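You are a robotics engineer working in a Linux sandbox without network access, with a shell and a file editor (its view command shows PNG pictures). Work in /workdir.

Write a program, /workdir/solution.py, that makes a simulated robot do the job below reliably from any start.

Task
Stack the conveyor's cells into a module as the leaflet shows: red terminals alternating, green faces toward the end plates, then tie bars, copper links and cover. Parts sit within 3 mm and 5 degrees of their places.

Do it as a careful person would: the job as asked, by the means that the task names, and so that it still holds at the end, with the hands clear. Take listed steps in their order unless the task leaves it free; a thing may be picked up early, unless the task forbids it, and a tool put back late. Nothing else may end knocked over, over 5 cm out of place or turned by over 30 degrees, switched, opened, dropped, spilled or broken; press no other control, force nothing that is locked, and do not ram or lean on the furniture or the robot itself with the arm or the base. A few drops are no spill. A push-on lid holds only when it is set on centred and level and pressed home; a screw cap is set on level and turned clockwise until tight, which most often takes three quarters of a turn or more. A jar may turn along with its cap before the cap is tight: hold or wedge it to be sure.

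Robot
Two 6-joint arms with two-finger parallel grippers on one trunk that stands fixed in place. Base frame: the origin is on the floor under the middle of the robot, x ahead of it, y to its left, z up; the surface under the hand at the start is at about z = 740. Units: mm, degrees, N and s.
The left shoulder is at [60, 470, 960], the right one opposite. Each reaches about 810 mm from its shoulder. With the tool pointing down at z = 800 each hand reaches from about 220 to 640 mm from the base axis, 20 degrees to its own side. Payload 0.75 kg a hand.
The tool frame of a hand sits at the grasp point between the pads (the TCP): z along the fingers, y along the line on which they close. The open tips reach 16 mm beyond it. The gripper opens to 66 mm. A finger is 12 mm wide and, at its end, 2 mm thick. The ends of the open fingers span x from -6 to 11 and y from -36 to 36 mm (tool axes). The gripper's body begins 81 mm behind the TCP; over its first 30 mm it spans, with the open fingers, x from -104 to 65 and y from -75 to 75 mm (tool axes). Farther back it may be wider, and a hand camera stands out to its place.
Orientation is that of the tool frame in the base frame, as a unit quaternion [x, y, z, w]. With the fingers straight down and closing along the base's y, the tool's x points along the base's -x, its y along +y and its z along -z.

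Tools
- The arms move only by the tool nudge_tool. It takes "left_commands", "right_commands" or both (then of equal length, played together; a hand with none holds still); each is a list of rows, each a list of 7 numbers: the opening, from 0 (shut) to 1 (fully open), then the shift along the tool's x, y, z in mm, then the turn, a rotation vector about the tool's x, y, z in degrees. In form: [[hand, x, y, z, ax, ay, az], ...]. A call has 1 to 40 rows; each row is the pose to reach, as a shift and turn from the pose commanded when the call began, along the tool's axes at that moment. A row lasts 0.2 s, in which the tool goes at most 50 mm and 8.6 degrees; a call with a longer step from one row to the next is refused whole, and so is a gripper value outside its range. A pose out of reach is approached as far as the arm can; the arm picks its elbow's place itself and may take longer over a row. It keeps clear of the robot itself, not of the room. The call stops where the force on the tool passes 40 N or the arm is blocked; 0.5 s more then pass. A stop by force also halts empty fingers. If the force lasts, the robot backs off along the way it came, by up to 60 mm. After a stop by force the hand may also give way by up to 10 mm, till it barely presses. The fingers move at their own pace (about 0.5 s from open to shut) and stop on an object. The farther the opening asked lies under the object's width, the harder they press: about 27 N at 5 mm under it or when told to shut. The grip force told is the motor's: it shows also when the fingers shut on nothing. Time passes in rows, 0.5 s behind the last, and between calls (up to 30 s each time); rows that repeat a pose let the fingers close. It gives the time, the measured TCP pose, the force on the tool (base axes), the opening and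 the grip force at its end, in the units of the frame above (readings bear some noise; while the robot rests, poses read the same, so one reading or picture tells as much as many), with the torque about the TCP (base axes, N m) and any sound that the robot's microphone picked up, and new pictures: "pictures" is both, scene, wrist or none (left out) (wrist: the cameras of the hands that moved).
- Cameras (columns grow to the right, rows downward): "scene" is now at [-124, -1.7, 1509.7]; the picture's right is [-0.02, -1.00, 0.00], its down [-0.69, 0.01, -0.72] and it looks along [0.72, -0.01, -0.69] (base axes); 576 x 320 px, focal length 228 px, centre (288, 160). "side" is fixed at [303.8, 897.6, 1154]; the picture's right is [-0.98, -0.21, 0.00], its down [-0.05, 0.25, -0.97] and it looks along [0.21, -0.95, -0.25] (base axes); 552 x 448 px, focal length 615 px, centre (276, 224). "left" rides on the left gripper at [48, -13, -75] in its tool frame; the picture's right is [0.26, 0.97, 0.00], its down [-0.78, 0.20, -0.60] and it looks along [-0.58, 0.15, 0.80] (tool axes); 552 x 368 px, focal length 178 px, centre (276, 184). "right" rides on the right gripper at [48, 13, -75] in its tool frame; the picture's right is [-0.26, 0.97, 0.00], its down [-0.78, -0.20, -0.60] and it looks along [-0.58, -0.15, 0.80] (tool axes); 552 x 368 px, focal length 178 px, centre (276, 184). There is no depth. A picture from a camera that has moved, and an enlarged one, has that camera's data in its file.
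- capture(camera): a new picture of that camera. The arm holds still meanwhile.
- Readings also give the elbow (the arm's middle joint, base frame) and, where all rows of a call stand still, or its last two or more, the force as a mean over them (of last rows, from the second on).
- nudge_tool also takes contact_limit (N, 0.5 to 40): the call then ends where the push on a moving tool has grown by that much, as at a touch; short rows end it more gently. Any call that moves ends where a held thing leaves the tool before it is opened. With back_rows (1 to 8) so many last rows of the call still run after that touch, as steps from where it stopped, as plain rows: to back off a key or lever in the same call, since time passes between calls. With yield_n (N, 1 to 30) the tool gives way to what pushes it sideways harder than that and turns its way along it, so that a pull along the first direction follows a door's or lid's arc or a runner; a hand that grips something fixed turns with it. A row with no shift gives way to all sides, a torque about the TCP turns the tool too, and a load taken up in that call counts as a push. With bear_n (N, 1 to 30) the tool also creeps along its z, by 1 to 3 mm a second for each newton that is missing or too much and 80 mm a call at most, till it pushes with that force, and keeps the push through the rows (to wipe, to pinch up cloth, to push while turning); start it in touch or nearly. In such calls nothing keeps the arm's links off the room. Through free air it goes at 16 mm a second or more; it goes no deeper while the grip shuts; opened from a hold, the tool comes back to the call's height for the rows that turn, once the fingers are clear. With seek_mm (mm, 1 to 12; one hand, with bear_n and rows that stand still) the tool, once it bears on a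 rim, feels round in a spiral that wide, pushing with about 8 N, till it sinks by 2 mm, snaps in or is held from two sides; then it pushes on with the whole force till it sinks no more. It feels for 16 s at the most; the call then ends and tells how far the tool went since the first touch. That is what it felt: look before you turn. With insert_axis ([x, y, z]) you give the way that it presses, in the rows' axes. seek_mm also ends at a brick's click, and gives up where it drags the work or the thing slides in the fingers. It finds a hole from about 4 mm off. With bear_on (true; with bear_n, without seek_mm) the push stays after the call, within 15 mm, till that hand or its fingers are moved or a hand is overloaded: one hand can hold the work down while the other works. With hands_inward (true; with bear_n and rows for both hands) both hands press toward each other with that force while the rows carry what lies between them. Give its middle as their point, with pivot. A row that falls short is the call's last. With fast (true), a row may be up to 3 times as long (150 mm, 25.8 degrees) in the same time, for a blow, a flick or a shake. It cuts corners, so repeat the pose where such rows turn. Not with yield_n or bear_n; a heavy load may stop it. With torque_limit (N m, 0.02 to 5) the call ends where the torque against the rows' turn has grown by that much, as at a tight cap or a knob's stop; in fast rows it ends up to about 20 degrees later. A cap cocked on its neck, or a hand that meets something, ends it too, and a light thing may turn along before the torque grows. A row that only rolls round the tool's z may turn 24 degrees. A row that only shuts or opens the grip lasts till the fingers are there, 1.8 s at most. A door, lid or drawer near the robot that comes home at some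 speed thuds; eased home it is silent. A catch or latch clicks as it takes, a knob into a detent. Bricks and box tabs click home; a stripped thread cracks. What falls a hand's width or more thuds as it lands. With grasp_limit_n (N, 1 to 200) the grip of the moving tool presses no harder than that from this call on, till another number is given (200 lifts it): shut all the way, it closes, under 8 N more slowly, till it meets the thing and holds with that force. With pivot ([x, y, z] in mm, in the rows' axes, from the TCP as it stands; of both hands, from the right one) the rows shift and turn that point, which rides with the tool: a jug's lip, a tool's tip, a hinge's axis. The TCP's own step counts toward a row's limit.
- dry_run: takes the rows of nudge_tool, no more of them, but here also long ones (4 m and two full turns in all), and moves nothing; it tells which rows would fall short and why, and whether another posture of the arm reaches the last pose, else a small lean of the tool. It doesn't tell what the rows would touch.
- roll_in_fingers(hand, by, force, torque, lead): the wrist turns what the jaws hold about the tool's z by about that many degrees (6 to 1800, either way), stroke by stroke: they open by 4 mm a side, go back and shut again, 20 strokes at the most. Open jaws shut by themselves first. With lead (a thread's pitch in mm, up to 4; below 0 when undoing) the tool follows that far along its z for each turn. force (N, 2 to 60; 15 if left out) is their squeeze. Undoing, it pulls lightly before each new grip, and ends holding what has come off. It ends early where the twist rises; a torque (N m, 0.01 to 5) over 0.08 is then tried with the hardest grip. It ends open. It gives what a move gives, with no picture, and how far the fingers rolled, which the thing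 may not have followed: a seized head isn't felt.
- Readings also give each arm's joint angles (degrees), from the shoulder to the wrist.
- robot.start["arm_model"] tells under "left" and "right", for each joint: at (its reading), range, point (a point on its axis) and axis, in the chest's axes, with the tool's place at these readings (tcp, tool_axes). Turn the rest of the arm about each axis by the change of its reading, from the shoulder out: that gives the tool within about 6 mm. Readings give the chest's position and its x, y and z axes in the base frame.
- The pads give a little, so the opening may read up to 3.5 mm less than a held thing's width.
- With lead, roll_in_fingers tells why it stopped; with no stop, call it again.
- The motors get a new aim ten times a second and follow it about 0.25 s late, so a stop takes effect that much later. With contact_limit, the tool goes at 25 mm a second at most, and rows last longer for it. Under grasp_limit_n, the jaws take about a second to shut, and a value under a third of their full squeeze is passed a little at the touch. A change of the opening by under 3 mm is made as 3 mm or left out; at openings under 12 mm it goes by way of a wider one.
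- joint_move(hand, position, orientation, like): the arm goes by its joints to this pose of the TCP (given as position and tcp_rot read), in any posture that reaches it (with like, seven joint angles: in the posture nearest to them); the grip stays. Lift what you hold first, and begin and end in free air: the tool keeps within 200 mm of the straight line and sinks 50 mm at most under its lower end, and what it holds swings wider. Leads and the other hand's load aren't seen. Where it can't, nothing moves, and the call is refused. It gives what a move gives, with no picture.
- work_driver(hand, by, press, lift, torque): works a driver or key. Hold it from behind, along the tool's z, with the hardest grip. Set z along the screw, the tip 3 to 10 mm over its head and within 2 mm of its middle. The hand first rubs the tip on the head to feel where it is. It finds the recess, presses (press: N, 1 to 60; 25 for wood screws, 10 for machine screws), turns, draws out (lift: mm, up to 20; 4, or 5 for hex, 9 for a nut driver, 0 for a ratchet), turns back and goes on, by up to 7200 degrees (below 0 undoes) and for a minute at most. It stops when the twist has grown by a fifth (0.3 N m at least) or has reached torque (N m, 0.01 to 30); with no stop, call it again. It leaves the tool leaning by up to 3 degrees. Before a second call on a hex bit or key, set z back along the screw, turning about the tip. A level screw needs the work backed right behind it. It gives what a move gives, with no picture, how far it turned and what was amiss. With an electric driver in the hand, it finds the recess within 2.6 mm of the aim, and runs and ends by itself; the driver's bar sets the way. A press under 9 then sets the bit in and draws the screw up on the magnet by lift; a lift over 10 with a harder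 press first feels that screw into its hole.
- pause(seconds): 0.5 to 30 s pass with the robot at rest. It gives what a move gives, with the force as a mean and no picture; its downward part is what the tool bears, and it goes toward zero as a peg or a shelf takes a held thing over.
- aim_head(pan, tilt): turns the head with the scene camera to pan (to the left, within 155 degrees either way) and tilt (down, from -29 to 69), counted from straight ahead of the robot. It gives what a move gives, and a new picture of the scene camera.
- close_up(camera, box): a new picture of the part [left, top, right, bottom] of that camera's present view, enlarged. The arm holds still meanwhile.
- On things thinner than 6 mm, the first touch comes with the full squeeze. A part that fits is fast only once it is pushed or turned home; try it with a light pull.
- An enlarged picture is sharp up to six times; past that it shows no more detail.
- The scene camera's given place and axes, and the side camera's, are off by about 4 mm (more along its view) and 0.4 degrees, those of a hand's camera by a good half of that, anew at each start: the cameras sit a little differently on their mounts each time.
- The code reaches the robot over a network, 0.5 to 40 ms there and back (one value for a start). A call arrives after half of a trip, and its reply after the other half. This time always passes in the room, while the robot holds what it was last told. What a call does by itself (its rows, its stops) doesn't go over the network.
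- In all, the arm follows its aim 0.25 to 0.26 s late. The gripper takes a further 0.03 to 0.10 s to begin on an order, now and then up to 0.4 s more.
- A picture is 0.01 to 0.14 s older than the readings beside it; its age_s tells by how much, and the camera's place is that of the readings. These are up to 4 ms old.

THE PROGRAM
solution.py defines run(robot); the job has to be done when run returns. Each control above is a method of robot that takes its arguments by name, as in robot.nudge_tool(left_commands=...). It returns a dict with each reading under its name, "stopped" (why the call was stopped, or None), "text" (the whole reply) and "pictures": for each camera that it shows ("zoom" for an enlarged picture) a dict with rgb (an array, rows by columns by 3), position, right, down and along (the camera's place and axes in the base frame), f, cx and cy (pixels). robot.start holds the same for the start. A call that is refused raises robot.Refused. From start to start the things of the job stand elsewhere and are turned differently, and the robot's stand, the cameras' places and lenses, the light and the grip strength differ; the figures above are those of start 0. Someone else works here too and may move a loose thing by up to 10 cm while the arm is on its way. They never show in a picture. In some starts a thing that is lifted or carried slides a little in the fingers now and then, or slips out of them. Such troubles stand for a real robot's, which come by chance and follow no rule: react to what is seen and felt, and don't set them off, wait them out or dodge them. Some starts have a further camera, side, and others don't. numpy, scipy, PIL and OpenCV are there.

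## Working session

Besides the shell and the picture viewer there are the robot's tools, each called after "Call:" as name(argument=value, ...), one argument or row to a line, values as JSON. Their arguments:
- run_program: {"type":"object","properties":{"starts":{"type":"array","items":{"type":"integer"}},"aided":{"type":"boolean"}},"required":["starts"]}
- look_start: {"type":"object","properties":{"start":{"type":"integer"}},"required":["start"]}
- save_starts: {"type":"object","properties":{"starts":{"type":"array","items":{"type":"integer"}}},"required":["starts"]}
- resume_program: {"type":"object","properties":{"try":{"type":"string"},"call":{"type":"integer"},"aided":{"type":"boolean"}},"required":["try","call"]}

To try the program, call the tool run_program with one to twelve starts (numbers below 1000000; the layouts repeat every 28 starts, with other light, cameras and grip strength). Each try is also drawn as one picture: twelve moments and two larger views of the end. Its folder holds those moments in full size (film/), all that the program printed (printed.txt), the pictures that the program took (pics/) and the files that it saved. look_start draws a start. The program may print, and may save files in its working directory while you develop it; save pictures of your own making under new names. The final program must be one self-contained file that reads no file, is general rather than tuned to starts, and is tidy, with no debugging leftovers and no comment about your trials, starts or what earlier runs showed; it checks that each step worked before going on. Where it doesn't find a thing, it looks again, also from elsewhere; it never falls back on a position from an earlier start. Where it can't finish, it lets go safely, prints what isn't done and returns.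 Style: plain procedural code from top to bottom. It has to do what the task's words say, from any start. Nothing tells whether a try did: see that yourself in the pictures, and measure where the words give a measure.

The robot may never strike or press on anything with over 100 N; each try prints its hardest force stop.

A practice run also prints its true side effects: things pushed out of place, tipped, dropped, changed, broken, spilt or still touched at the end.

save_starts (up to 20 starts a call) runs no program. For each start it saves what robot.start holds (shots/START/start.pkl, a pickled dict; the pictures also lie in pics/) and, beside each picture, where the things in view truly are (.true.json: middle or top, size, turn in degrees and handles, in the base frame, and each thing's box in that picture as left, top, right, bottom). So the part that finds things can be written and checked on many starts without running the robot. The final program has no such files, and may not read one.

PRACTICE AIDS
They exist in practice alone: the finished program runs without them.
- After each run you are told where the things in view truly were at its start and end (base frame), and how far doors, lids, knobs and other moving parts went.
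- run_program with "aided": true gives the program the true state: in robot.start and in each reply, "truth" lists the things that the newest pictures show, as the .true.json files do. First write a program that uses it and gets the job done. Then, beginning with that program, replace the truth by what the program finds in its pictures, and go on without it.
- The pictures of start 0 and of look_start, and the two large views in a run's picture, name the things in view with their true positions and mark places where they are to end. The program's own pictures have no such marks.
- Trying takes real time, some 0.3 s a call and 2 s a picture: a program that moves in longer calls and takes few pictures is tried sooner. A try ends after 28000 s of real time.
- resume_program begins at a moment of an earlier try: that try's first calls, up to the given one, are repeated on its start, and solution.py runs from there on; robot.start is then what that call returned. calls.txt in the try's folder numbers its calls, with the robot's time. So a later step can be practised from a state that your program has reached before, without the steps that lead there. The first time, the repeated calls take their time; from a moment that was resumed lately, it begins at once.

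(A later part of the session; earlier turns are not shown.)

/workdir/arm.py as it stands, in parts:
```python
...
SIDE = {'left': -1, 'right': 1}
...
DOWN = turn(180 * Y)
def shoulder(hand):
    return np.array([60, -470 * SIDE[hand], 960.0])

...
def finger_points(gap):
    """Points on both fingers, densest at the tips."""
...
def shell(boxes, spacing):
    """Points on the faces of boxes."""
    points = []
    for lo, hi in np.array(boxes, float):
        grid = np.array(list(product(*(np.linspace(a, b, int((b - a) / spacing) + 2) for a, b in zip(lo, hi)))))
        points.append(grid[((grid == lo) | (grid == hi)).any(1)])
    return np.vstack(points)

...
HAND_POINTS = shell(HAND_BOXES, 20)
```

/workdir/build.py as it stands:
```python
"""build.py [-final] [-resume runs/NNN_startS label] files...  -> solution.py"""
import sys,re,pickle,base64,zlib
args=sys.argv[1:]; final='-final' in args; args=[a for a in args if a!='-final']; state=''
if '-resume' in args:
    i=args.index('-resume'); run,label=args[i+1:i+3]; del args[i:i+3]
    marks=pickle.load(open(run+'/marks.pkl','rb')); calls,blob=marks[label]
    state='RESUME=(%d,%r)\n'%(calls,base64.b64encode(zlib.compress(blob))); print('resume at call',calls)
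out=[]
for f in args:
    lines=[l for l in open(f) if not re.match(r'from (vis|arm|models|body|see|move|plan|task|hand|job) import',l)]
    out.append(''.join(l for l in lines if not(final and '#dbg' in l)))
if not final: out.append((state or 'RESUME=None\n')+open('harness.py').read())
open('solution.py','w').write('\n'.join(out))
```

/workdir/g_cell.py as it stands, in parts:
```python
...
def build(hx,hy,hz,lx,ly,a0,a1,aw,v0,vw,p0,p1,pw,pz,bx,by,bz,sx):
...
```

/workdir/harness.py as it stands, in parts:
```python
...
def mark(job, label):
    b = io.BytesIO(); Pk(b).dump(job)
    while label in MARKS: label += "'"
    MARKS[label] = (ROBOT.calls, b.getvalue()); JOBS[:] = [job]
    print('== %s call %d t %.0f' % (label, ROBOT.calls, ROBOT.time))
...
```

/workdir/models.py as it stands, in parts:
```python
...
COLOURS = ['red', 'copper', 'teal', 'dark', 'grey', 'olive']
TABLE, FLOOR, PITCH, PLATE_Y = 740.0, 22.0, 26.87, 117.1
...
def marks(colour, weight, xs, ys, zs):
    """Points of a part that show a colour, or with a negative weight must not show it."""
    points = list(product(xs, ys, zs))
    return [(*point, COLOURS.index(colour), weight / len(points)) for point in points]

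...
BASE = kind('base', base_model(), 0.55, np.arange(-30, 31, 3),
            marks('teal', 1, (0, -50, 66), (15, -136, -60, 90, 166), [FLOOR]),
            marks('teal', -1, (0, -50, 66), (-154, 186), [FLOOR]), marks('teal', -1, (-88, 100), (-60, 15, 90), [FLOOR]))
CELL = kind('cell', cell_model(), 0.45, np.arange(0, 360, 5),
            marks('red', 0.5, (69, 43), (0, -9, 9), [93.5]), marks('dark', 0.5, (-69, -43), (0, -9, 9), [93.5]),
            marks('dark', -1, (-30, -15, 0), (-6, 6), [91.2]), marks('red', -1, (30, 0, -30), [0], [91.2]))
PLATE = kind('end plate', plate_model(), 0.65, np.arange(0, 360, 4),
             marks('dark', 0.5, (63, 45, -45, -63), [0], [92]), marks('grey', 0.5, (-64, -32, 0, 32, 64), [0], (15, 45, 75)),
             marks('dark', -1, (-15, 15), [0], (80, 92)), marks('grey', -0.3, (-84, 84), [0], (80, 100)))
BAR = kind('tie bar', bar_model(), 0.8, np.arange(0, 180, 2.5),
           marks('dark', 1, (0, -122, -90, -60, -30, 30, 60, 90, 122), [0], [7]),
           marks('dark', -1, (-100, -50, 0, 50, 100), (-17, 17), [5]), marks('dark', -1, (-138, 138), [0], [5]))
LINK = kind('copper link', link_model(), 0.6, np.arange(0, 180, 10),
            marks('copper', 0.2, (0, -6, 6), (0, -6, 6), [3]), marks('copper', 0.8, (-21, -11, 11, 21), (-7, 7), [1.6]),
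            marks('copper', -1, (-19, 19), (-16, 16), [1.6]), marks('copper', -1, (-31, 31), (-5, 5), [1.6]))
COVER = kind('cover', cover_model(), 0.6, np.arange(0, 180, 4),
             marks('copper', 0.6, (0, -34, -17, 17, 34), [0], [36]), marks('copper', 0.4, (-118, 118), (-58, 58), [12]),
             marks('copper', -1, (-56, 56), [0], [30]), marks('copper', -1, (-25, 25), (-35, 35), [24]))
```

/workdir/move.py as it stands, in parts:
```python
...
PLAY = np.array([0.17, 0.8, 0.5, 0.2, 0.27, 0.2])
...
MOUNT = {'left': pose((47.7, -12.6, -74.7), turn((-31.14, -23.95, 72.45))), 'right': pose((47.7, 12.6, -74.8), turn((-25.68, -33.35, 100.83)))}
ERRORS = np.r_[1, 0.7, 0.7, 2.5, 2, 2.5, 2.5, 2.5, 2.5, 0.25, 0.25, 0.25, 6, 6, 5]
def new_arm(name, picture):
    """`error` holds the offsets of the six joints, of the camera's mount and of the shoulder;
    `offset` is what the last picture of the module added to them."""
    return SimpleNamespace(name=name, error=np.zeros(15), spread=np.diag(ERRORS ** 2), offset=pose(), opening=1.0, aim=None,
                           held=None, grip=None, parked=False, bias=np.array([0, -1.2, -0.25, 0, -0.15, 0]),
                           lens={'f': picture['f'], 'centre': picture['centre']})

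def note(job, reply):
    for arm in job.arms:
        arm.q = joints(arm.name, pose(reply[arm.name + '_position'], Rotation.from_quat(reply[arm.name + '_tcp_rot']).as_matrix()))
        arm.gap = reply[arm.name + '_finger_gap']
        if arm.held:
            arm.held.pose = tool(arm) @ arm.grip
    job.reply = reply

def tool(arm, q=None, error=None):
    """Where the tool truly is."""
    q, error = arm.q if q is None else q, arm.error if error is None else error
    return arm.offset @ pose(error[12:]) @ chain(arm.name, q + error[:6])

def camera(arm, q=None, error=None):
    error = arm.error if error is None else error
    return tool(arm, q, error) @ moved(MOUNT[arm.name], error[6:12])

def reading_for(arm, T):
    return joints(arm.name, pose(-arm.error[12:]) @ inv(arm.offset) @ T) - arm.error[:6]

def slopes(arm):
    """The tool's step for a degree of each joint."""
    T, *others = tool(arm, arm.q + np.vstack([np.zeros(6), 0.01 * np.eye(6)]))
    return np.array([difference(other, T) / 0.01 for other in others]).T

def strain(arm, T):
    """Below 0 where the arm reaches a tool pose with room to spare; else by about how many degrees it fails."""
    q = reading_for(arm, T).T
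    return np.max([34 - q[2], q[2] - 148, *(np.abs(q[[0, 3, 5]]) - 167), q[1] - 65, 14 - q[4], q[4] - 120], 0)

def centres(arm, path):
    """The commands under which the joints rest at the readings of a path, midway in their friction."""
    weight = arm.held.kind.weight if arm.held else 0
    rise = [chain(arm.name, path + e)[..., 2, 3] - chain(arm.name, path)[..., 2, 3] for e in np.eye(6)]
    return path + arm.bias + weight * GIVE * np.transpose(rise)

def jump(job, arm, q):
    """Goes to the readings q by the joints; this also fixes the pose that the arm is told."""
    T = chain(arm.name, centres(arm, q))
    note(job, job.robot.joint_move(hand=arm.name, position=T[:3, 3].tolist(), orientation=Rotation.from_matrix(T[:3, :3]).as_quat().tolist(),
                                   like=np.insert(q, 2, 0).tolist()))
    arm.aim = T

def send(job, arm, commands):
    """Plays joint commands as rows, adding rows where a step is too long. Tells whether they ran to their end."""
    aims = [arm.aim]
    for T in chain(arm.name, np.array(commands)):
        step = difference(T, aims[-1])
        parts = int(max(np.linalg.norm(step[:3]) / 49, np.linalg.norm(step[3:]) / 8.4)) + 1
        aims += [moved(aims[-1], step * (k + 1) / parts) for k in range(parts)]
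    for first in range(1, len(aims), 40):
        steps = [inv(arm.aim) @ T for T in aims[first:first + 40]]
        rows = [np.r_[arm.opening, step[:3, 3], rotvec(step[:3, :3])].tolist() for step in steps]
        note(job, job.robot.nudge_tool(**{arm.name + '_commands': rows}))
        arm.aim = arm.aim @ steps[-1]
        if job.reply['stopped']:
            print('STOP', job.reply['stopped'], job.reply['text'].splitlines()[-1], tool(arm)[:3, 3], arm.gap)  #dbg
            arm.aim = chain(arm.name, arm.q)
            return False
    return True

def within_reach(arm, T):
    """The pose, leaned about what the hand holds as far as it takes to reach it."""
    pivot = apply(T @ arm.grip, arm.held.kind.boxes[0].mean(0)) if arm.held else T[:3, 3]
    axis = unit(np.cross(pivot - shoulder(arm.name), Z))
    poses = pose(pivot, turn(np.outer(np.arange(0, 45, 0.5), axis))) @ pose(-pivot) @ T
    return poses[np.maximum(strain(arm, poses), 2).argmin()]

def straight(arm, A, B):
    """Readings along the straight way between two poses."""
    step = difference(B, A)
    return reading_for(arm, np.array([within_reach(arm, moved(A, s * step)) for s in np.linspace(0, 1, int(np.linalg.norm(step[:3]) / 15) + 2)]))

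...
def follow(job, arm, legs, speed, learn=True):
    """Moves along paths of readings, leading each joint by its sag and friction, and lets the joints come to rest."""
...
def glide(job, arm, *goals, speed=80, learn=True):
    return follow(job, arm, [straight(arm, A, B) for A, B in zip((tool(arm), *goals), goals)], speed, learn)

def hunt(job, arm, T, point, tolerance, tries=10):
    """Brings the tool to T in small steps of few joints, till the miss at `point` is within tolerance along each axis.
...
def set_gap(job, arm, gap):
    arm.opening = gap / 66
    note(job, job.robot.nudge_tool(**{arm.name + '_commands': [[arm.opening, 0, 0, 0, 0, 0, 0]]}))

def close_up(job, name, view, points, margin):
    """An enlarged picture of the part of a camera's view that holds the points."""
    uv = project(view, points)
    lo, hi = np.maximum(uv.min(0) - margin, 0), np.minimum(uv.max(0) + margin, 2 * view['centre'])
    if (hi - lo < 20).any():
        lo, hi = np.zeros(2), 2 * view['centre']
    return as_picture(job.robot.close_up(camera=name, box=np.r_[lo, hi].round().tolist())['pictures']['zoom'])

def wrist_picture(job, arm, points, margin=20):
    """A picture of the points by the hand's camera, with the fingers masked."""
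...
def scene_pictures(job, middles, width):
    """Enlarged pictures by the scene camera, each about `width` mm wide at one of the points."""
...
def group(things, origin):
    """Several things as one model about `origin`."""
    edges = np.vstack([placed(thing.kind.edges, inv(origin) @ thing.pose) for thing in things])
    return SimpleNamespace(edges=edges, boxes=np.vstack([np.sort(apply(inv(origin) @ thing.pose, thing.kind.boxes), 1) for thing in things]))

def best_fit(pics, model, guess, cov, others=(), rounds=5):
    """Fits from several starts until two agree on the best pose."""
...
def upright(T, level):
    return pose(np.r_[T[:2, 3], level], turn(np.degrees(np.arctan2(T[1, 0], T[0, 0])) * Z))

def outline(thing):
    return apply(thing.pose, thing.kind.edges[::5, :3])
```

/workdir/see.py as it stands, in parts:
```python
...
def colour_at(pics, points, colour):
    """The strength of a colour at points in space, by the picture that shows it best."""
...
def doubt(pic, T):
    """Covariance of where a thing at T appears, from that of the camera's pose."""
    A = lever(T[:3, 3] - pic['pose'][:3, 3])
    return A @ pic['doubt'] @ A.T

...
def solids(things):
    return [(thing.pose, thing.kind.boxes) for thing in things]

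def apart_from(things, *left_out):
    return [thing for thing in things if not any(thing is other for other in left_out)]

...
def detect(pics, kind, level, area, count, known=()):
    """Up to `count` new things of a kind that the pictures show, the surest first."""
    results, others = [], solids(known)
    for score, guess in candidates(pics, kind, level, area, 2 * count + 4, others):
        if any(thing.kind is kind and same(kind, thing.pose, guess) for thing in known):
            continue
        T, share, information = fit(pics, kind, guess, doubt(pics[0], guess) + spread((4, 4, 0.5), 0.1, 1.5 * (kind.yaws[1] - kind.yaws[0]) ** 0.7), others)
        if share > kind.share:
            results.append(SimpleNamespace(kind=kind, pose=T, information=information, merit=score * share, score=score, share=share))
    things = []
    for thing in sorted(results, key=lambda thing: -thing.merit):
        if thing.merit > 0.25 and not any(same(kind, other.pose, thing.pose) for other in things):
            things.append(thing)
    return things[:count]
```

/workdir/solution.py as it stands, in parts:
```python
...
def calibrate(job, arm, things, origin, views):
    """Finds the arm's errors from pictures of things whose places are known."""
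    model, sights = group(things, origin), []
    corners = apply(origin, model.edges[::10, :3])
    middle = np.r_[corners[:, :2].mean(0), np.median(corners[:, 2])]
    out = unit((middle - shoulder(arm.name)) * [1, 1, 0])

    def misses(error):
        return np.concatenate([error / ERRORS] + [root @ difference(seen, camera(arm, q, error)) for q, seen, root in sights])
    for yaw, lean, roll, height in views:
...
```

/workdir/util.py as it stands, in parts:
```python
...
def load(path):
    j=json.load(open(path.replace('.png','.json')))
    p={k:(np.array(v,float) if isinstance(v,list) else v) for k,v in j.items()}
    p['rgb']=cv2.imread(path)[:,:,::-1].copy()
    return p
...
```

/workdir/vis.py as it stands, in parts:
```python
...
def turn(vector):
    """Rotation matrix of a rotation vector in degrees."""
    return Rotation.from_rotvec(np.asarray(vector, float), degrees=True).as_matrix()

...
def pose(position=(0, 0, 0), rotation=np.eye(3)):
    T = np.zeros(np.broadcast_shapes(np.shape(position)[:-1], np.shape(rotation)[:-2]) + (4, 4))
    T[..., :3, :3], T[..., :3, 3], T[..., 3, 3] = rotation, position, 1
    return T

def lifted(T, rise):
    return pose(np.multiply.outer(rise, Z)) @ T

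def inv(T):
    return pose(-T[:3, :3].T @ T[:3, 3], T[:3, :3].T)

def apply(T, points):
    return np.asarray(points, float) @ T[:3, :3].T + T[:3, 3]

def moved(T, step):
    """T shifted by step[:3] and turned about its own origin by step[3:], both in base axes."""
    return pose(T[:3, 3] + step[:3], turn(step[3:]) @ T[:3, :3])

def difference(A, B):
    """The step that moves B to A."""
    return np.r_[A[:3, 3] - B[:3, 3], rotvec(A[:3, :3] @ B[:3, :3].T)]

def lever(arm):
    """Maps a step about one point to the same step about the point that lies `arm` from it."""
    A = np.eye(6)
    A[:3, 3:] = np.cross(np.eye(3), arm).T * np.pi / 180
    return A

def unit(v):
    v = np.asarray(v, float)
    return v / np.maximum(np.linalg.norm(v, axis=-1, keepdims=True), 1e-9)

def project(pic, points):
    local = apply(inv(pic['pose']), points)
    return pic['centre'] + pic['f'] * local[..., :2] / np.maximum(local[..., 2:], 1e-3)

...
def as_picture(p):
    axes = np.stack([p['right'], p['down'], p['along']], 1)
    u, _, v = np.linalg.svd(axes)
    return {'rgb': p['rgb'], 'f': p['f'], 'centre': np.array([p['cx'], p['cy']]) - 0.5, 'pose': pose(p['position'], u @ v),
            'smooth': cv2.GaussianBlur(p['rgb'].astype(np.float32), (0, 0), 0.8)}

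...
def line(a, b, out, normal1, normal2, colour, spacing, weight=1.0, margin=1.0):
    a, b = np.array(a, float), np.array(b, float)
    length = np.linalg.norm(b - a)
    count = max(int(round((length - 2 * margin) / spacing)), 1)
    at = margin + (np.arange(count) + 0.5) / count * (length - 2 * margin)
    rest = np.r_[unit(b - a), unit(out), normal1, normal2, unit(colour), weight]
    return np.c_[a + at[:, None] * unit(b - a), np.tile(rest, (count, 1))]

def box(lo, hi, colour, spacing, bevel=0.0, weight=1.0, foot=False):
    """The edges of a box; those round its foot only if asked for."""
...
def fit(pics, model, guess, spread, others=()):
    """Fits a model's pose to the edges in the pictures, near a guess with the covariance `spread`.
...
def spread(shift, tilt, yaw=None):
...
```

View /workdir/tmp/m.png

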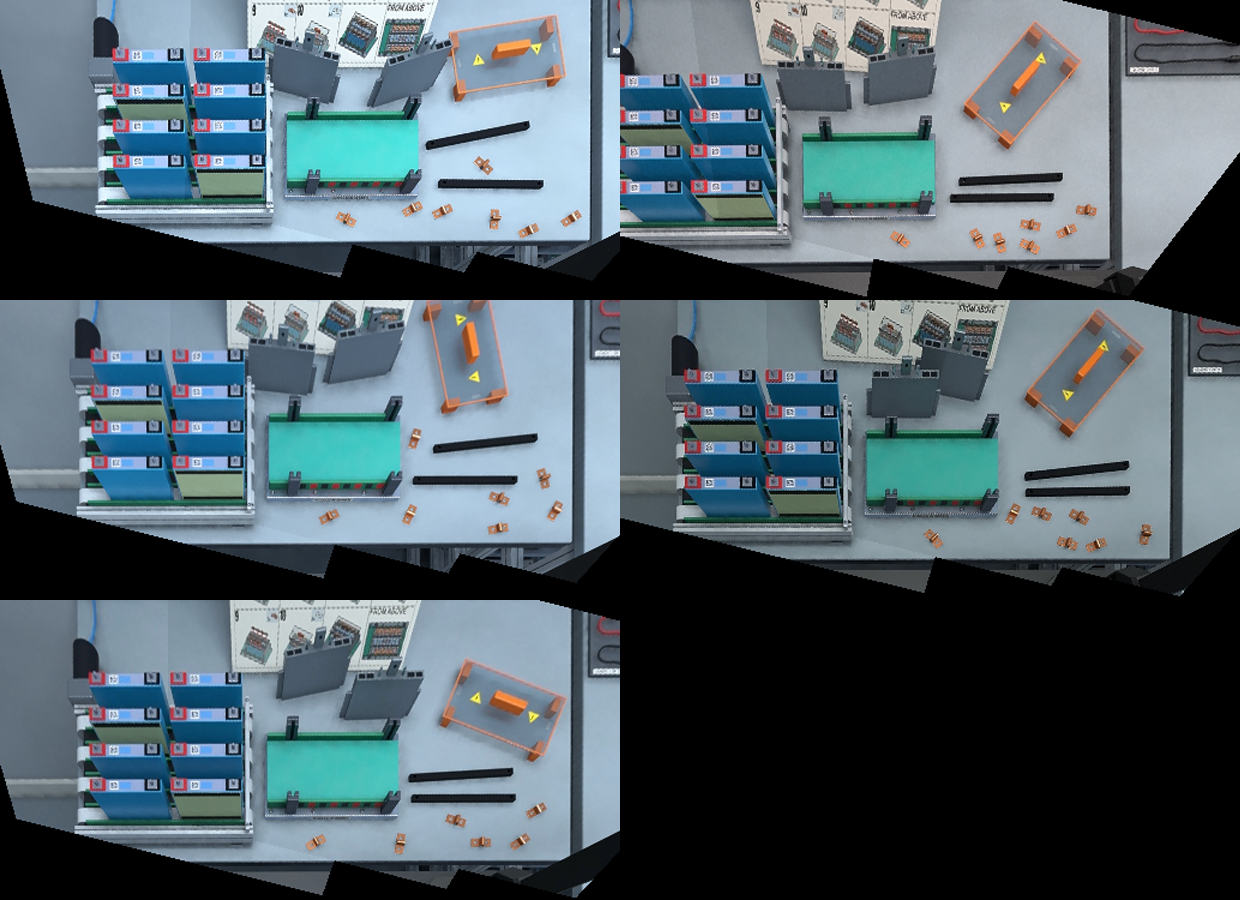

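```bash
cd /workdir && python3 - <<'EOF'
s=open('see.py').read()
s=s.replace("SimpleNamespace(kind=kind, pose=T, information=information, merit=score * share, score=score, share=share)","SimpleNamespace(kind=kind, pose=T, merit=score * share, fixed=False, green=None)")
open('see.py','w').write(s)
EOF
cat > plan.py <<'EOF'
from move import *
CORNER, GRID, MARGINS = np.array([0, -1100]), (1000, 1900), (1, 6, 18)

def grasps(width, room, low, across=0, leans=45, rolls=(0,), yaws=(0,), seats=True):
    """Ways to grip a part with the fingertips down to `low`. The tool comes to `reach` in the part's frame;
    if that is askew, the part turns in line with the pads as they shut, which gives `hold`."""
    found = []
    for flip, lean, roll, yaw in product((0, 180), np.arange(-leans, leans + 1, 7.5), rolls, yaws):
        R = turn(across * Z) @ turn(lean * Y) @ turn(flip * Z) @ DOWN
        touch = Z * (low + 6.4 * abs(R[2, 0]) - 4 * R[2, 2])
        hold = pose(touch - R @ (0, 0, 12), R)
        reach = pose(touch, turn(yaw * Z) @ turn(across * Z) @ turn(roll * X) @ turn(-across * Z)) @ pose(-touch) @ hold
        slant = np.degrees(np.arccos(-(R @ MOUNT['left'][:3, 2])[2]))
        found.append(SimpleNamespace(reach=reach, hold=hold, width=width, gap=width + room + abs(yaw) / 3, seats=seats, straight=roll == yaw == 0,
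                                     cost=(lean / 30) ** 2 + (roll / 5) ** 2 + (yaw / 8) ** 2 + (slant / 50) ** 4))
    return found

ROLLS, YAWS = (0, -5, 5, -10, 10), (0, -10, 10, -20, 20, -30, 30)
CELL.weight, CELL.grasps = 7.3, grasps(26.5, 18, 76, rolls=ROLLS, yaws=YAWS[:5])
PLATE.weight, PLATE.grasps = 3, grasps(8, 20, 100, yaws=YAWS) + grasps(22.6, 11, 109, 90, 52.5, yaws=YAWS[:5], seats=False)
BAR.weight, BAR.grasps = 1, grasps(16, 12, 1.5, yaws=YAWS[:5])
LINK.weight, LINK.grasps = 0.1, grasps(20, 12, 1.2, yaws=YAWS[:3])
COVER.weight, COVER.grasps = 1.5, grasps(18.4, 20, 27, rolls=ROLLS, yaws=YAWS)

def relief(job, things):
    """Height maps of the things and the furniture, one for each of MARGINS by which they are widened."""
    blocks = [(T, box) for T, boxes in solids(things) + job.furniture for box in boxes]
    blocks = [apply(T, list(product(*box.T))) for T, box in blocks]
    height = np.full(GRID, TABLE, np.float32)
    for corners in sorted(blocks, key=lambda corners: corners[:, 2].max()):
        cv2.fillConvexPoly(height, cv2.convexHull(np.rint(corners[:, :2] - CORNER)[:, ::-1].astype(np.int32)), corners[:, 2].max())
    return [cv2.dilate(height, np.ones((2 * margin + 1,) * 2)) for margin in MARGINS]

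def headroom(height, poses, points):
    """For each pose, how far the points in its frame stay above a height map."""
    room = np.zeros(len(poses))
    for k in range(0, len(poses), 500):
        x, y, z = (poses[k:k + 500, :3] @ np.c_[points, np.ones(len(points))].T).transpose(1, 0, 2)
        room[k:k + 500] = (z - height[np.clip(x - CORNER[0] + 0.5, 0, GRID[0] - 1).astype(int), np.clip(y - CORNER[1] + 0.5, 0, GRID[1] - 1).astype(int)]).min(1)
    return room

def backed(T, distance):
    """Tool poses drawn back, midway between straight up and along the fingers."""
    return pose(distance * unit(Z - T[..., :3, 2])) @ T

def trouble(arm, poses, gaps, ground):
    """How awkward tool poses are for want of reach and room; infinite where they are impossible. Fingers without a gap go unchecked."""
    worst = np.maximum(strain(arm, poses), strain(arm, lifted(poses, 25)))
    cost = np.where(worst < 0, (np.clip(worst + 14, 0, 14) / 11) ** 2, np.inf)
    for gap in set(gaps):
        checks = [(HAND_POINTS, 1, 5, np.inf), (HAND_POINTS, 2, 15, 1)] + [(finger_points(gap), 0, 0.3, np.inf), (finger_points(gap), 1, 0.3, 1)] * (gap > 0)
        for points, margin, needed, price in checks:
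            index = np.flatnonzero((cost < np.inf) & (gaps == gap))
            room = headroom(ground[margin], poses[index], points)
            if price == np.inf:
                room = np.minimum(room, headroom(ground[margin], backed(poses[index], 35), points))
            cost[index[room < needed]] += price
    return cost

def spots(job, thing, ground):
    """Free places where a thing can be set down for a new grip."""
    lo, hi = job.table
    poses = np.array([job.base.pose @ pose((x, y, 0), turn(yaw * Z)) for x in np.arange(lo[0], hi[0], 20) for y in np.arange(lo[1], hi[1], 40)
                      for yaw in range(0, 360, 45)])
    ends = thing.kind.edges[:, :2].max(0) + 4
    foot = shell([((*-ends, 0), (*ends, 0))], 16)
    local = (inv(job.base.pose) @ poses)[:, :2] @ np.c_[foot, np.ones(len(foot))].T
    poses = poses[(headroom(ground[2], poses, foot) > -1) & ((local.min(2) > lo) & (local.max(2) < hi)).all(1)]
    if thing.kind is CELL:
        poses = np.concatenate([poses, job.lanes[headroom(ground[1], job.lanes, foot) > -30]])
    return poses[np.linalg.norm(poses[:, :2, 3] - thing.pose[:2, 3], axis=1) > 30]

def plan(job, thing, seats, extra=(), direct=True):
    """The cheapest way of a thing to one of the seats, by up to two stops where it is gripped anew. `extra` things stand in the way.
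    Gives its cost and its first leg: the arm, the grasp, where the thing goes, and whether that is its seat."""
    ways, ground = thing.kind.grasps, relief(job, apart_from(job.things, thing) + list(extra))
    holds = [way for way in ways if way.straight]
    hold_of = [[np.array_equal(way.hold, hold.hold) for hold in holds].index(True) for way in ways]
    frames, gaps, prices = (np.array([getattr(hold, name) for hold in holds]) for name in ('hold', 'gap', 'cost'))

    def troubles(places, gaps):
        return np.array([trouble(arm, (places[:, None] @ frames).reshape(-1, 4, 4), np.tile(gaps, len(places)), ground).reshape(len(places), -1) for arm in job.arms])
    picks = np.array([trouble(arm, thing.pose @ np.array([way.reach for way in ways]), np.array([way.gap for way in ways]), ground) for arm in job.arms])
    picks += 4 + np.array([way.cost for way in ways])
    seating = 1.5 * troubles(seats, np.array([(hold.width + 4) * (thing.kind is not CELL) for hold in holds])) + np.where([hold.seats for hold in holds], prices, np.inf)
    places, onward = seats, seating if direct else seating + np.inf
    if (picks + onward.min(1)[:, hold_of]).min() > 9 and len(stops := spots(job, thing, ground)):
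        there, rest = troubles(stops, gaps), seating
        for _ in range(2):
            rest = there + (there + 4 + prices + np.minimum(seating.min(1), rest.min(1))[:, None]).min((0, 2))[:, None]
        places, onward = np.concatenate([seats, stops]), np.concatenate([onward, rest], 1)
    total = picks + onward.min(1)[:, hold_of]
    hand, way = np.unravel_index(total.argmin(), total.shape)
    place = onward[hand, :, hold_of[way]].argmin()
    return SimpleNamespace(cost=total.min(), arm=job.arms[hand], grasp=ways[way], goal=places[place], last=place < len(seats))

def travel(job, arm, T):
    """Takes the hand and what it holds up, over everything and down to T."""
    ground = relief(job, apart_from(job.things, arm.held))
    points = np.vstack([HAND_POINTS, finger_points(arm.gap)[::2]] + ([apply(arm.grip, shell(arm.held.kind.boxes, 20))] if arm.held else []))
    ends, routes = (tool(arm), within_reach(arm, T)), []
    for level in min(end[2, 3] for end in ends) + np.arange(0, 330, 20):
        up, down = (straight(arm, end, lifted(end, max(level - end[2, 3], 0))) for end in ends)
        over = np.linspace(up[-1], down[-1], int(np.abs(up[-1] - down[-1]).max() / 1.5) + 2)
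        routes.append((headroom(ground[2], tool(arm, over), points).min(), [up, over, down[::-1]]))
        if routes[-1][0] > 22:
            break
    room, legs = max(routes, key=lambda route: route[0])
    print('  travel', arm.name, len(routes), round(room))  #dbg
    return follow(job, arm, legs, 200)

def park_pose(arm):
    return pose((200, -740 * SIDE[arm.name], 1080), DOWN)

def park(job, arm):
    if not arm.parked:
        arm.offset = pose()
        arm.parked = travel(job, arm, park_pose(arm))
EOF
cat > hand.py <<'EOF'
from plan import *

def sight(job, arm, thing):
    """Measures a loose thing by the hand's camera. Tells whether it was found."""
    pic = wrist_picture(job, arm, outline(thing), 35)
    T, share, _ = best_fit([pic], thing.kind, thing.pose, doubt(pic, thing.pose) + spread((3, 3, 1), 0.3, 3), solids(apart_from(job.things, thing)))
    print('  sight', round(share, 2), difference(T, thing.pose))  #dbg
    if share > thing.kind.share:
        thing.pose = upright(T, T[2, 3])
    return share > thing.kind.share

def sight_held(job, arm, pic, cov):
    """Measures how the held thing lies in the fingers. Tells whether it was found."""
    thing = arm.held
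    T, share, information = best_fit([pic], thing.kind, thing.pose, cov, solids(apart_from(job.things, thing)))
    print('  held', round(share, 2), difference(inv(tool(arm)) @ T, arm.grip), np.sqrt(np.diag(np.linalg.inv(information + np.linalg.inv(cov)))), arm.gap, job.reply[arm.name + '_force'])  #dbg
    if share > 0.8 * thing.kind.share:
        thing.pose, arm.grip = T, inv(tool(arm)) @ T
    return share > 0.8 * thing.kind.share

def play_in_grip(arm, shift, swing):
    """Covariance of a held thing's pose: it may slide along the pads and swing about their axis."""
    T = tool(arm)
    A = lever(arm.held.pose[:3, 3] - apply(T, (0, 0, 12))) @ np.kron(np.eye(2), T[:3, :3])
    return A @ np.diag(np.array([shift, 0.7, shift, 0.3 * swing + 0.5, swing, 0.3 * swing + 0.5]) ** 2) @ A.T

def sight_module(job, arm, mates, points):
    """Finds the module by the hand's camera, which corrects the arm's place, and then each of the mates in it."""
    pic, fixed = wrist_picture(job, arm, points, 25), [thing for thing in job.things if thing.fixed]
    origin = job.base.pose
    T, share, information = best_fit([pic], group(fixed, origin), origin, doubt(pic, origin), solids(apart_from(job.things, *fixed)))
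    print('  module', round(share, 2), difference(T, origin), np.sqrt(np.diag(np.linalg.inv(information + np.linalg.inv(doubt(pic, origin))))))  #dbg
    if share > 0.4:
        pic['pose'], arm.offset = origin @ inv(T) @ pic['pose'], origin @ inv(T) @ arm.offset
        note(job, job.reply)
    for mate in mates:
        T, share, _ = fit([pic], mate.kind, mate.pose, spread((0.5, 0.5, 0.2), 0.3), solids(apart_from(job.things, mate)))
        print('  mate', round(share, 2), difference(T, mate.pose))  #dbg
        if share > 0.4:
            mate.pose = T
    return pic

def take(job, arm, thing, grasp):
    """Grips a thing and lifts it a little. Tells whether it is held."""
    arm.opening, expected = grasp.gap / 66, thing.pose
    travel(job, arm, backed(thing.pose @ grasp.reach, 50))
    if not sight(job, arm, thing):
        return False
    goal = thing.pose @ grasp.reach
    glide(job, arm, backed(goal, 25), backed(goal, 4))
    hunt(job, arm, backed(goal, 4), apply(goal, (0, 0, 12)), (1.5, 1.5, 3, 1.5, 1.5, 1.5))
    hunt(job, arm, goal, apply(goal, (0, 0, 12)), (1.5, 1.5, 0.8, 1.5, 1.5, 1.5))
    set_gap(job, arm, 0)
    print('  gap', arm.gap, job.reply[arm.name + '_finger_force'])  #dbg
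    arm.held, arm.grip = thing, inv(grasp.hold)
    glide(job, arm, lifted(tool(arm), 30), speed=60)
    return sight_held(job, arm, wrist_picture(job, arm, outline(thing)), play_in_grip(arm, 2, 3))

def sink(job, arm, depth):
    """Lowers the tool by the shoulder alone, which keeps it best in line. Tells how far it came."""
    height, step = tool(arm)[2, 3], np.eye(6)[1] * depth / -slopes(arm)[2, 1]
    path = centres(arm, arm.q + np.outer((0.3, 0.6, 1, 1, 1), step))
    send(job, arm, path + np.outer((1, 1, 1, 1, 0), np.sign(step) * PLAY))
    print('  sink', depth, round(height - tool(arm)[2, 3], 1))  #dbg
    return height - tool(arm)[2, 3]

def let_go(job, arm, gap, way):
    arm.held = None
    set_gap(job, arm, gap)
    glide(job, arm, pose(way) @ tool(arm), backed(pose(way) @ tool(arm), 30), speed=50, learn=False)

def set_down(job, arm, grasp, goal):
    thing = arm.held
    travel(job, arm, lifted(goal, 25) @ inv(arm.grip))
    sight_held(job, arm, wrist_picture(job, arm, outline(thing)), play_in_grip(arm, 2, 3))
    glide(job, arm, lifted(goal, 4) @ inv(arm.grip))
    hunt(job, arm, lifted(goal, 3) @ inv(arm.grip), goal[:3, 3], (4, 4, 2, 1, 1, 3))
    sink(job, arm, thing.pose[2, 3] - goal[2, 3] + 3)
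    thing.pose = upright(thing.pose, goal[2, 3])
    let_go(job, arm, grasp.gap, 20 * Z)

def seat_pose(slot, seat):
    """Where a part belongs, following the pins, studs or lugs of its mates as they were last seen."""
    if not slot.mates:
        return seat
    a, b = np.array([apply(mate.pose @ inv(mate.seat), point) for mate, point in zip(slot.mates, slot.points)])
    swing = np.cross(unit(slot.points[1] - slot.points[0]), unit(b - a))[2]
    return moved(seat, np.r_[((a + b) / 2 - np.mean(slot.points, 0))[:2], 0, 0, 0, np.degrees(swing)])

def insert(job, arm, grasp, slot, seat):
    thing, axes = arm.held, job.base.pose[:3, :3]
    side = axes[:, 1] * (4 if thing.kind is CELL else 0)
    edge = seat[:3, 3] + 13.25 * axes[:, 1]
    tilt = pose(edge, turn(-8.5 * axes[:, 0])) @ pose(-edge) if thing.kind is CELL else pose()

    def goal(rise, shift=0):
        return pose(rise * Z + shift) @ tilt @ seat_pose(slot, seat) @ inv(arm.grip)

    def look():
        pic = sight_module(job, arm, slot.mates, np.vstack([outline(thing), apply(seat, thing.kind.edges[::5, :3])]))
        return sight_held(job, arm, pic, play_in_grip(arm, 1.5, 2))
    travel(job, arm, goal(slot.entry + 14, slot.aside * axes[:, 1]))
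    look()
    glide(job, arm, goal(slot.entry + 14, side), goal(slot.entry + 4, side))
    for _ in range(2):
        hunt(job, arm, goal(slot.entry + 2, side), seat[:3, 3] + slot.entry * Z, slot.tolerance)
        look()
    hunt(job, arm, goal(slot.entry + 2, side), seat[:3, 3] + slot.entry * Z, slot.tolerance)
    sink(job, arm, 6)
    print('  entered', difference(tool(arm), goal(0)))  #dbg
    glide(job, arm, goal(2.5), speed=40, learn=False)
    if thing.kind is CELL:
        hunt(job, arm, goal(2.5), seat[:3, 3], (1, 0.4, 1.5, 1, 1, 0.5))
    sink(job, arm, (tool(arm) - goal(0))[2, 3] + 2.5)
    look()
    print('  down', difference(thing.pose, tilt @ seat_pose(slot, seat)))  #dbg
    thing.pose = thing.seat = seat
    let_go(job, arm, grasp.width + 4.5, 20 * Z)
    pic = sight_module(job, arm, slot.mates, outline(thing))
    T, share, _ = best_fit([pic], thing.kind, seat, spread(1.5, 1), solids(apart_from(job.things, thing)))
    print('  RESULT', thing.kind.name, round(share, 2), difference(T, seat))  #dbg
    thing.pose, thing.fixed = T, True
    arm.offset = pose()
EOF
cat > job.py <<'EOF'
from hand import *
VIEWS = [(0, 0, 0, 220), (60, 25, 0, 200), (120, 10, 20, 200), (60, 0, -20, 180), (0, 35, 0, 260), (-60, 10, 20, 200), (-120, 20, -20, 200), (-60, 0, 0, 260)]

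def calibrate(job, arm, things, origin):
    """Finds the arm's errors from pictures of things whose places are known."""
    model, sights = group(things, origin), []
    corners = apply(origin, model.edges[::10, :3])
    middle = np.r_[corners[:, :2].mean(0), np.median(corners[:, 2])]
    out = unit((middle - shoulder(arm.name)) * [1, 1, 0])

    def misses(error):
        return np.concatenate([error / ERRORS] + [root @ difference(seen, camera(arm, q, error)) for q, seen, root in sights])
    for yaw, lean, roll, height in VIEWS:
        R = turn(lean * np.cross(out, Z) + roll * out) @ turn((yaw + np.degrees(np.arctan2(out[1], out[0]))) * Z) @ DOWN
        ray = R @ (-0.3, 0, 1)
        T = pose(middle + ray * (max(middle[2] + height, TABLE + 260) - middle[2]) / ray[2] - R @ MOUNT[arm.name][:3, 3], R)
        T[2, 3] = max(T[2, 3], TABLE + 205)
        poses = pose(np.outer(np.arange(0, 200, 8), -out)) @ T
        if strain(arm, poses).min() > -4:
            continue
        travel(job, arm, poses[(strain(arm, poses) < -4).argmax()])
        pic = wrist_picture(job, arm, corners, 30)
        fitted, share, information = best_fit([pic], model, origin, doubt(pic, origin), solids(apart_from(job.things, *things)))
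        print(' ', arm.name, round(share, 2), difference(fitted, origin).round(1))  #dbg
        if share > 0.5:
            A = lever(origin[:3, 3] - pic['pose'][:3, 3])
            cov = np.linalg.inv(A.T @ information @ A + 1e-4 * np.eye(6)) + spread(0.3, 0.1)
            sights.append((arm.q, origin @ inv(fitted) @ pic['pose'], np.linalg.cholesky(np.linalg.inv(cov)).T))
            result = least_squares(misses, arm.error, loss='soft_l1', f_scale=2)
            arm.error, arm.spread = result.x, np.linalg.inv(result.jac.T @ result.jac)
    print(arm.error.round(2), misses(arm.error)[15:].std())  #dbg
    park(job, arm)
    return len(sights)

def survey(job):
    for arm in job.arms:
        note(job, job.robot.nudge_tool(**{arm.name + '_commands': [[1, 0, 0, -rise, 0, 0, 0] for rise in (20, 45, 60)]}))
        jump(job, arm, reading_for(arm, park_pose(arm)))
        arm.parked = True
    job.scene = {**as_picture(job.robot.aim_head(pan=-14, tilt=48)['pictures']['scene']), 'doubt': spread(5, 0.4)}
    base = detect([job.scene], BASE, TABLE, ((150, -800), (900, 600)), 1)[0]
    pics = scene_pictures(job, [base.pose[:3, 3] + (0, 15, 20)], 450)
    T = best_fit(pics, BASE, base.pose, doubt(pics[0], base.pose))[0]
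    base.pose, base.fixed = upright(T, TABLE), True
    job.scene.update(pose=base.pose @ inv(T) @ job.scene['pose'], doubt=spread(1, 0.08))
    pics = scene_pictures(job, apply(base.pose, [(0, 390, 100), (50, 0, 20), (30, -400, 0)]), 850)
    job.base, job.things, middle = base, [base], base.pose[:2, 3]
    for kind, level, count in ((CELL, TABLE + 50, 8), (PLATE, TABLE, 2), (COVER, TABLE, 1), (BAR, TABLE, 2), (LINK, TABLE, 7)):
        found = detect(pics, kind, level, (middle - (260, 700), middle + (380, 700)), count, job.things)
        print(kind.name, len(found))  #dbg
        job.things += found
    cells = [thing for thing in job.things if thing.kind is CELL]
    level = np.median([cell.pose[2, 3] for cell in cells])
    for thing in job.things[1:]:
        thing.pose = upright(thing.pose, level if thing.kind is CELL else TABLE)
    for cell in cells:
        cell.green = colour_at(pics, apply(cell.pose, list(product((-50, -25, 0, 25, 50), [13.3], (55, 65, 74)))), COLOURS.index('olive')).mean() > 0.4
    furnish(job, cells)

def furnish(job, cells):
    """Marks out the conveyor, the leaflet behind the parts, and the free table top."""
    frame = job.base.pose
    belt = apply(inv(frame), np.vstack([outline(cell) for cell in cells]))
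    parts = apply(inv(frame), np.vstack([outline(thing) for thing in job.things if thing.kind is not CELL]))
    back = max(parts[parts[:, 1] > -200, 0].max(), 230)
    leaflet = [((back + 10 + x, -220, 0), (back + 40 + x, 320, 1.5 * x)) for x in range(0, 200, 10)]
    job.furniture = [(frame, np.array([(belt.min(0) - (45, 32, 50), np.r_[belt.max(0)[:2] + (45, 60), belt[:, 2].min() + 20])] + leaflet))]
    job.lanes = np.array([cell.pose @ pose(rotation=turn(yaw * Z)) for cell in cells for yaw in (0, 180)])
    xs = np.arange(-112, -300, -3)
    uv = np.rint(project(job.scene, apply(frame, list(product(xs, range(-300, 101, 20), [0]))))).astype(int).clip(0, 2 * job.scene['centre'].astype(int))
    shade = np.median(job.scene['smooth'][uv[:, 1], uv[:, 0]].sum(1).reshape(len(xs), -1), 1)
    job.table = np.array([(xs[(shade < 0.7 * shade[:8].max()).argmax()] + 15, parts[:, 1].min()), (back, parts[:, 1].max())])
    print('table', job.table.round().tolist(), 'green', [cell.green for cell in cells])  #dbg

def slots(job):
    """The module's places in the leaflet's order."""
    def slot(kind, place, yaw, entry, tolerance, aside=0, mates=(), half=0, green=None):
        seat = job.base.pose @ pose(place, turn(yaw * Z))
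        seats = np.array([seat] if kind is CELL else [seat, seat @ pose(rotation=turn(180 * Z))])
        return SimpleNamespace(kind=kind, seats=seats, entry=entry, tolerance=tolerance, aside=aside, green=green, holders=mates,
                               points=apply(seat, [(-half, 0, 15), (half, 0, 15)]))
    plates = [slot(PLATE, (0, side * PLATE_Y, FLOOR), 0, 39.3, (1, 0.4, 1.2, 0.6, 0.6, 0.3), 12 * side) for side in (-1, 1)]
    cells = [slot(CELL, (0, (k - 3.5) * PITCH, FLOOR), 0 if k % 2 else 180, 12.2, (0.4, 1.5, 1.2, 1, 0.5, 0.6), 14, green=k in (0, 7)) for k in range(8)]
    bars = [slot(BAR, (x, 0, FLOOR + 92), 90, 16, (0.4, 0.4, 1.2, 0.4, 1, 0.25), mates=(0, 9), half=PLATE_Y) for x in (26, -26)]
    links = [slot(LINK, (-56 if k % 2 else 56, (k - 3) * PITCH, FLOOR + 95.5), 90, 8.5, (0.5, 0.5, 1.2, 2, 2, 1.5), mates=(k + 1, k + 2), half=PITCH / 2)
             for k in (6, 4, 2, 0, 5, 3, 1)]
    cover = slot(COVER, (0, 0, FLOOR + 92), 90, 9.5, (0.4, 0.4, 1.2, 0.4, 0.6, 0.25), mates=(0, 9), half=PLATE_Y)
    return [plates[0], *cells, plates[1], *bars, *links, cover]

def fill(job, slot):
    slot.mates = [job.stack[k] for k in slot.holders]
    loose = [thing for thing in job.things if thing.kind is slot.kind and not thing.fixed and thing.green == slot.green]
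    loose.sort(key=lambda thing: np.linalg.norm(thing.pose[:2, 3] - job.base.pose[:2, 3] + (100, 0)))
    thing = loose[0]
    for attempt in range(4):
        leg = plan(job, thing, slot.seats)
        print('PLAN', thing.kind.name, thing.pose[:3, 3], round(leg.cost, 1), leg.arm.name, round(leg.grasp.cost, 1), leg.goal[:3, 3], leg.last)  #dbg
        if leg.cost == np.inf:
            return False
        for arm in apart_from(job.arms, leg.arm):
            park(job, arm)
        if not take(job, leg.arm, thing, leg.grasp):
            return False
        if leg.last:
            insert(job, leg.arm, leg.grasp, slot, leg.goal)
            job.stack.append(thing)
            return True
        set_down(job, leg.arm, leg.grasp, leg.goal)

def run(robot):
    job = SimpleNamespace(robot=robot, arms=[new_arm(hand, as_picture(robot.start['pictures'][hand])) for hand in SIDE], things=[], stack=[])
    mark(job, 'start')  #dbg
    note(job, robot.start)
    survey(job)
    cells = [thing for thing in job.things if thing.kind is CELL]
    calibrate(job, job.arms[0], cells, pose(np.mean([cell.pose[:3, 3] for cell in cells], 0)))
    calibrate(job, job.arms[1], [job.base], job.base.pose)
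    go_on(job)

def go_on(job):
    for slot in slots(job)[len(job.stack):LAST]:
        mark(job, 's%d' % len(job.stack))  #dbg
        if not fill(job, slot):
            break
    for arm in job.arms:
        park(job, arm)
LAST = 4
EOF
cat > offline.py <<'EOF'
"""offline helpers: job from a run's mark"""
import builtins, pickle, io, time
builtins.LOG=[]; builtins.keep=lambda *a,**k:None; builtins.mark=lambda *a:None
from job import *
from dev import load_run, overlay, save, mont
np.set_printoptions(suppress=True,linewidth=200,precision=2)
KINDS={k.name:k for k in (BASE,CELL,PLATE,BAR,LINK,COVER)}
class Unpk(pickle.Unpickler):
    def persistent_load(s,i): return KINDS.get(i)
def load_job(run,label): return Unpk(io.BytesIO(pickle.load(open(run+'/marks.pkl','rb'))[label][1])).load()
EOF
python3 - <<'EOF'
from offline import *
for run in ('runs/017_start0','runs/017_start3'):
    job=load_job(run,'cal')
    for a in job.arms: a.offset=pose(); a.held=None
    for t in job.things[1:]:
        t.fixed=False; t.pose=upright(t.pose,789 if t.kind is CELL else 740)
    job.scene['smooth']=np.ones((320,576,3)); cells=[t for t in job.things if t.kind is CELL]
    for c in cells: c.green=False
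    furnish(job,cells); job.table[0,0]=-190
    S=slots(job)
    for t in job.things[1:]:
        t0=time.time(); sl=[s for s in S if s.kind is t.kind][0]
        leg=plan(job,t,sl.seats); print(t.kind.name,t.pose[:2,3].round(),round(leg.cost,1),leg.arm.name,round(leg.grasp.cost,1),leg.goal[:3,3].round(),leg.last,'%.1fs'%(time.time()-t0))
EOF
```

```text
table [[-97.0, -535.0], [234.0, 174.0]] green [False, False, False, False, False, False, False, False]Traceback (most recent call last):
  File "<stdin>", line 13, in <module>
  File "/workdir/plan.py", line 83, in plan
    picks = np.array([trouble(arm, thing.pose @ np.array([way.reach for way in ways]), np.array([way.gap for way in ways]), ground) for arm in job.arms])
                      ~~~~~~~^^^^^^^^^^^^^^^^^^^^^^^^^^^^^^^^^^^^^^^^^^^^^^^^^^^^^^^^^^^^^^^^^^^^^^^^^^^^^^^^^^^^^^^^^^^^^^^^^^^^^^
  File "/workdir/plan.py", line 51, in trouble
    checks = [(HAND_POINTS, 1, 5, np.inf), (HAND_POINTS, 2, 15, 1)] + [(finger_points(gap), 0, 0.3, np.inf), (finger_points(gap), 1, 0.3, 1)] * (gap > 0)
                                                                      ~~~~~~~~~~~~~~~~~~~~~~~~~~~~~~~~~~~~~~~~~~~~~~~~~~~~~~~~~~~~~~~~~~~~~~~~^~~~~~~~~~~
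TypeError: can't multiply sequence by non-int of type 'numpy.bool'
```

```bash
cd /workdir && sed -i 's/\] \* (gap > 0)/] * int(gap > 0)/' plan.py && cat > tmp/t2.py <<'EOF'
import sys; sys.path.insert(0,'.')
from offline import *
for run in ('runs/017_start0','runs/017_start3'):
    job=load_job(run,'cal')
    for a in job.arms: a.offset=pose(); a.held=None
    for t in job.things[1:]:
        t.fixed=False; t.pose=upright(t.pose,789 if t.kind is CELL else 740)
    job.scene['smooth']=np.ones((320,576,3)); cells=[t for t in job.things if t.kind is CELL]
    for c in cells: c.green=False
    furnish(job,cells); job.table[0,0]=-190
    S=slots(job)
    for t in job.things[1:15]:
        t0=time.time(); sl=[s for s in S if s.kind is t.kind][0]
        leg=plan(job,t,sl.seats); print(t.kind.name,t.pose[:2,3].round(),round(leg.cost,1),leg.arm.name,round(leg.grasp.cost,1),leg.goal[:3,3].round(),leg.last,'%.1fs'%(time.time()-t0))
EOF
python3 tmp/t2.py
```

```text
table [[-97.0, -535.0], [234.0, 174.0]] green [False, False, False, False, False, False, False, False]
cell [411. 282.] inf left 9.1 [ 461. -284.  762.] True 0.2s
cell [555. 282.] inf left 9.1 [ 461. -284.  762.] True 0.2s
cell [339. 281.] inf left 9.1 [ 461. -284.  762.] True 0.2s
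cell [556. 117.] inf left 9.1 [ 461. -284.  762.] True 0.2s
cell [411. 117.] 8.3 right 1.6 [ 461. -284.  762.] True 0.1s
cell [484. 117.] 14.2 right 4.8 [ 291. -324.  740.] False 0.2s
cell [482. 282.] inf left 9.1 [ 461. -284.  762.] True 0.2s
cell [327. 117.] 6.4 right 0.6 [ 461. -284.  762.] True 0.1s
end plate [ 671. -213.] 9.1 right 3.1 [ 461. -307.  762.] True 0.2s
end plate [ 615. -101.] 9.7 right 3.1 [ 461. -307.  762.] True 0.2s
cover [ 705. -549.] 6.0 right 0.6 [ 461. -190.  854.] True 0.1s
tie bar [ 472. -539.] 4.4 right 0.2 [ 487. -190.  854.] True 0.1s
tie bar [ 420. -540.] 4.4 right 0.2 [ 487. -190.  854.] True 0.1s
copper link [ 367. -381.] 4.6 right 0.3 [ 517. -109.  858.] True 0.0s
table [[-97.0, -557.0], [243.0, 174.0]] green [False, False, False, False, False, False, False, False]
cell [333. 231.] inf left 9.1 [ 456. -334.  762.] True 0.2s
cell [549. 233.] inf left 9.1 [ 456. -334.  762.] True 0.2s
cell [477.  67.] 10.6 right 2.3 [ 527. -596.  740.] False 0.2s
cell [406.  67.] 5.4 right 0.6 [ 456. -334.  762.] True 0.1s
cell [549.  67.] 18.2 right 8.5 [ 527. -596.  740.] False 0.2s
cell [404. 232.] inf left 9.1 [ 456. -334.  762.] True 0.2s
cell [332.  66.] 4.6 right 0.3 [ 456. -334.  762.] True 0.1s
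cell [476. 232.] inf left 9.1 [ 456. -334.  762.] True 0.2s
end plate [ 613. -333.] 4.4 right 0.2 [ 456. -357.  762.] True 0.1s
end plate [ 675. -173.] 9.6 right 1.0 [ 507. -516.  740.] False 0.2s
cover [ 616. -646.] 4.7 right 0.2 [ 456. -240.  854.] True 0.1s
tie bar [ 404. -555.] 4.4 right 0.2 [ 482. -240.  854.] True 0.1s
tie bar [ 462. -549.] 4.4 right 0.2 [ 482. -240.  854.] True 0.1s
copper link [ 296. -697.] 4.4 right 0.2 [ 512. -159.  858.] True 0.0s
```

```bash
cd /workdir && python3 - <<'EOF'
s=open('plan.py').read()
a=s.index("    poses = poses[(headroom(ground[2], poses, foot) > -1)"); b=s.index("    if thing.kind is CELL:\n        poses = np.conc")
s=s[:a]+'''    poses = poses[((local.min(2) > lo) & (local.max(2) < hi)).all(1)]
    floor = lifted(poses, FLOOR)
    floor = floor[(headroom(ground[2], floor, foot) > -1) & (headroom(-ground[0], floor, foot) < 2 * (TABLE + FLOOR) + 1)]
    poses = np.concatenate([poses[headroom(ground[2], poses, foot) > -1], floor[:0]])
'''+s[b:]
s=s.replace('''    floor = lifted(poses, FLOOR)
    floor = floor[(headroom(ground[2], floor, foot) > -1) & (headroom(-ground[0], floor, foot) < 2 * (TABLE + FLOOR) + 1)]
    poses = np.concatenate([poses[headroom(ground[2], poses, foot) > -1], floor[:0]])
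''','''    poses = np.concatenate([poses, lifted(poses[(np.abs(local - [[0], [15]]).max(2) < (74, 155)).all(1)], FLOOR)])
    poses = poses[headroom(ground[2], poses, foot) > -1]
''').replace("    poses = poses[((local.min(2) > lo) & (local.max(2) < hi)).all(1)]\n    poses = np.concatenate([poses, lifted(poses[(np.abs(local - [[0], [15]]).max(2) < (74, 155)).all(1)], FLOOR)])\n",
"    on_table, on_floor = ((local.min(2) > lo) & (local.max(2) < hi)).all(1), (np.abs(local - [[0], [15]]).max(2) < (74, 155)).all(1)\n    poses = np.concatenate([poses[on_table], lifted(poses[on_floor], FLOOR)])\n")
open('plan.py','w').write(s)
EOF
python3 tmp/t2.py | head -9; cat > mk <<'EOF'
#!/bin/sh
python3 build.py "$@" vis.py models.py arm.py see.py move.py plan.py hand.py job.py
EOF
chmod +x mk; ./mk
```

```text
table [[-97.0, -535.0], [234.0, 174.0]] green [False, False, False, False, False, False, False, False]
cell [411. 282.] 17.7 left 9.1 [ 431. -125.  762.] False 0.2s
cell [555. 282.] 17.7 left 9.1 [ 431. -125.  762.] False 0.2s
cell [339. 281.] 17.7 left 9.1 [ 431. -125.  762.] False 0.2s
cell [556. 117.] inf left 9.1 [ 431. -125.  762.] False 0.2s
cell [411. 117.] 8.3 right 1.6 [ 461. -284.  762.] True 0.1s
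cell [484. 117.] 14.2 right 4.8 [ 291. -324.  740.] False 0.2s
cell [482. 282.] 17.7 left 9.1 [ 431. -125.  762.] False 0.2s
cell [327. 117.] 6.4 right 0.6 [ 461. -284.  762.] True 0.1s
```

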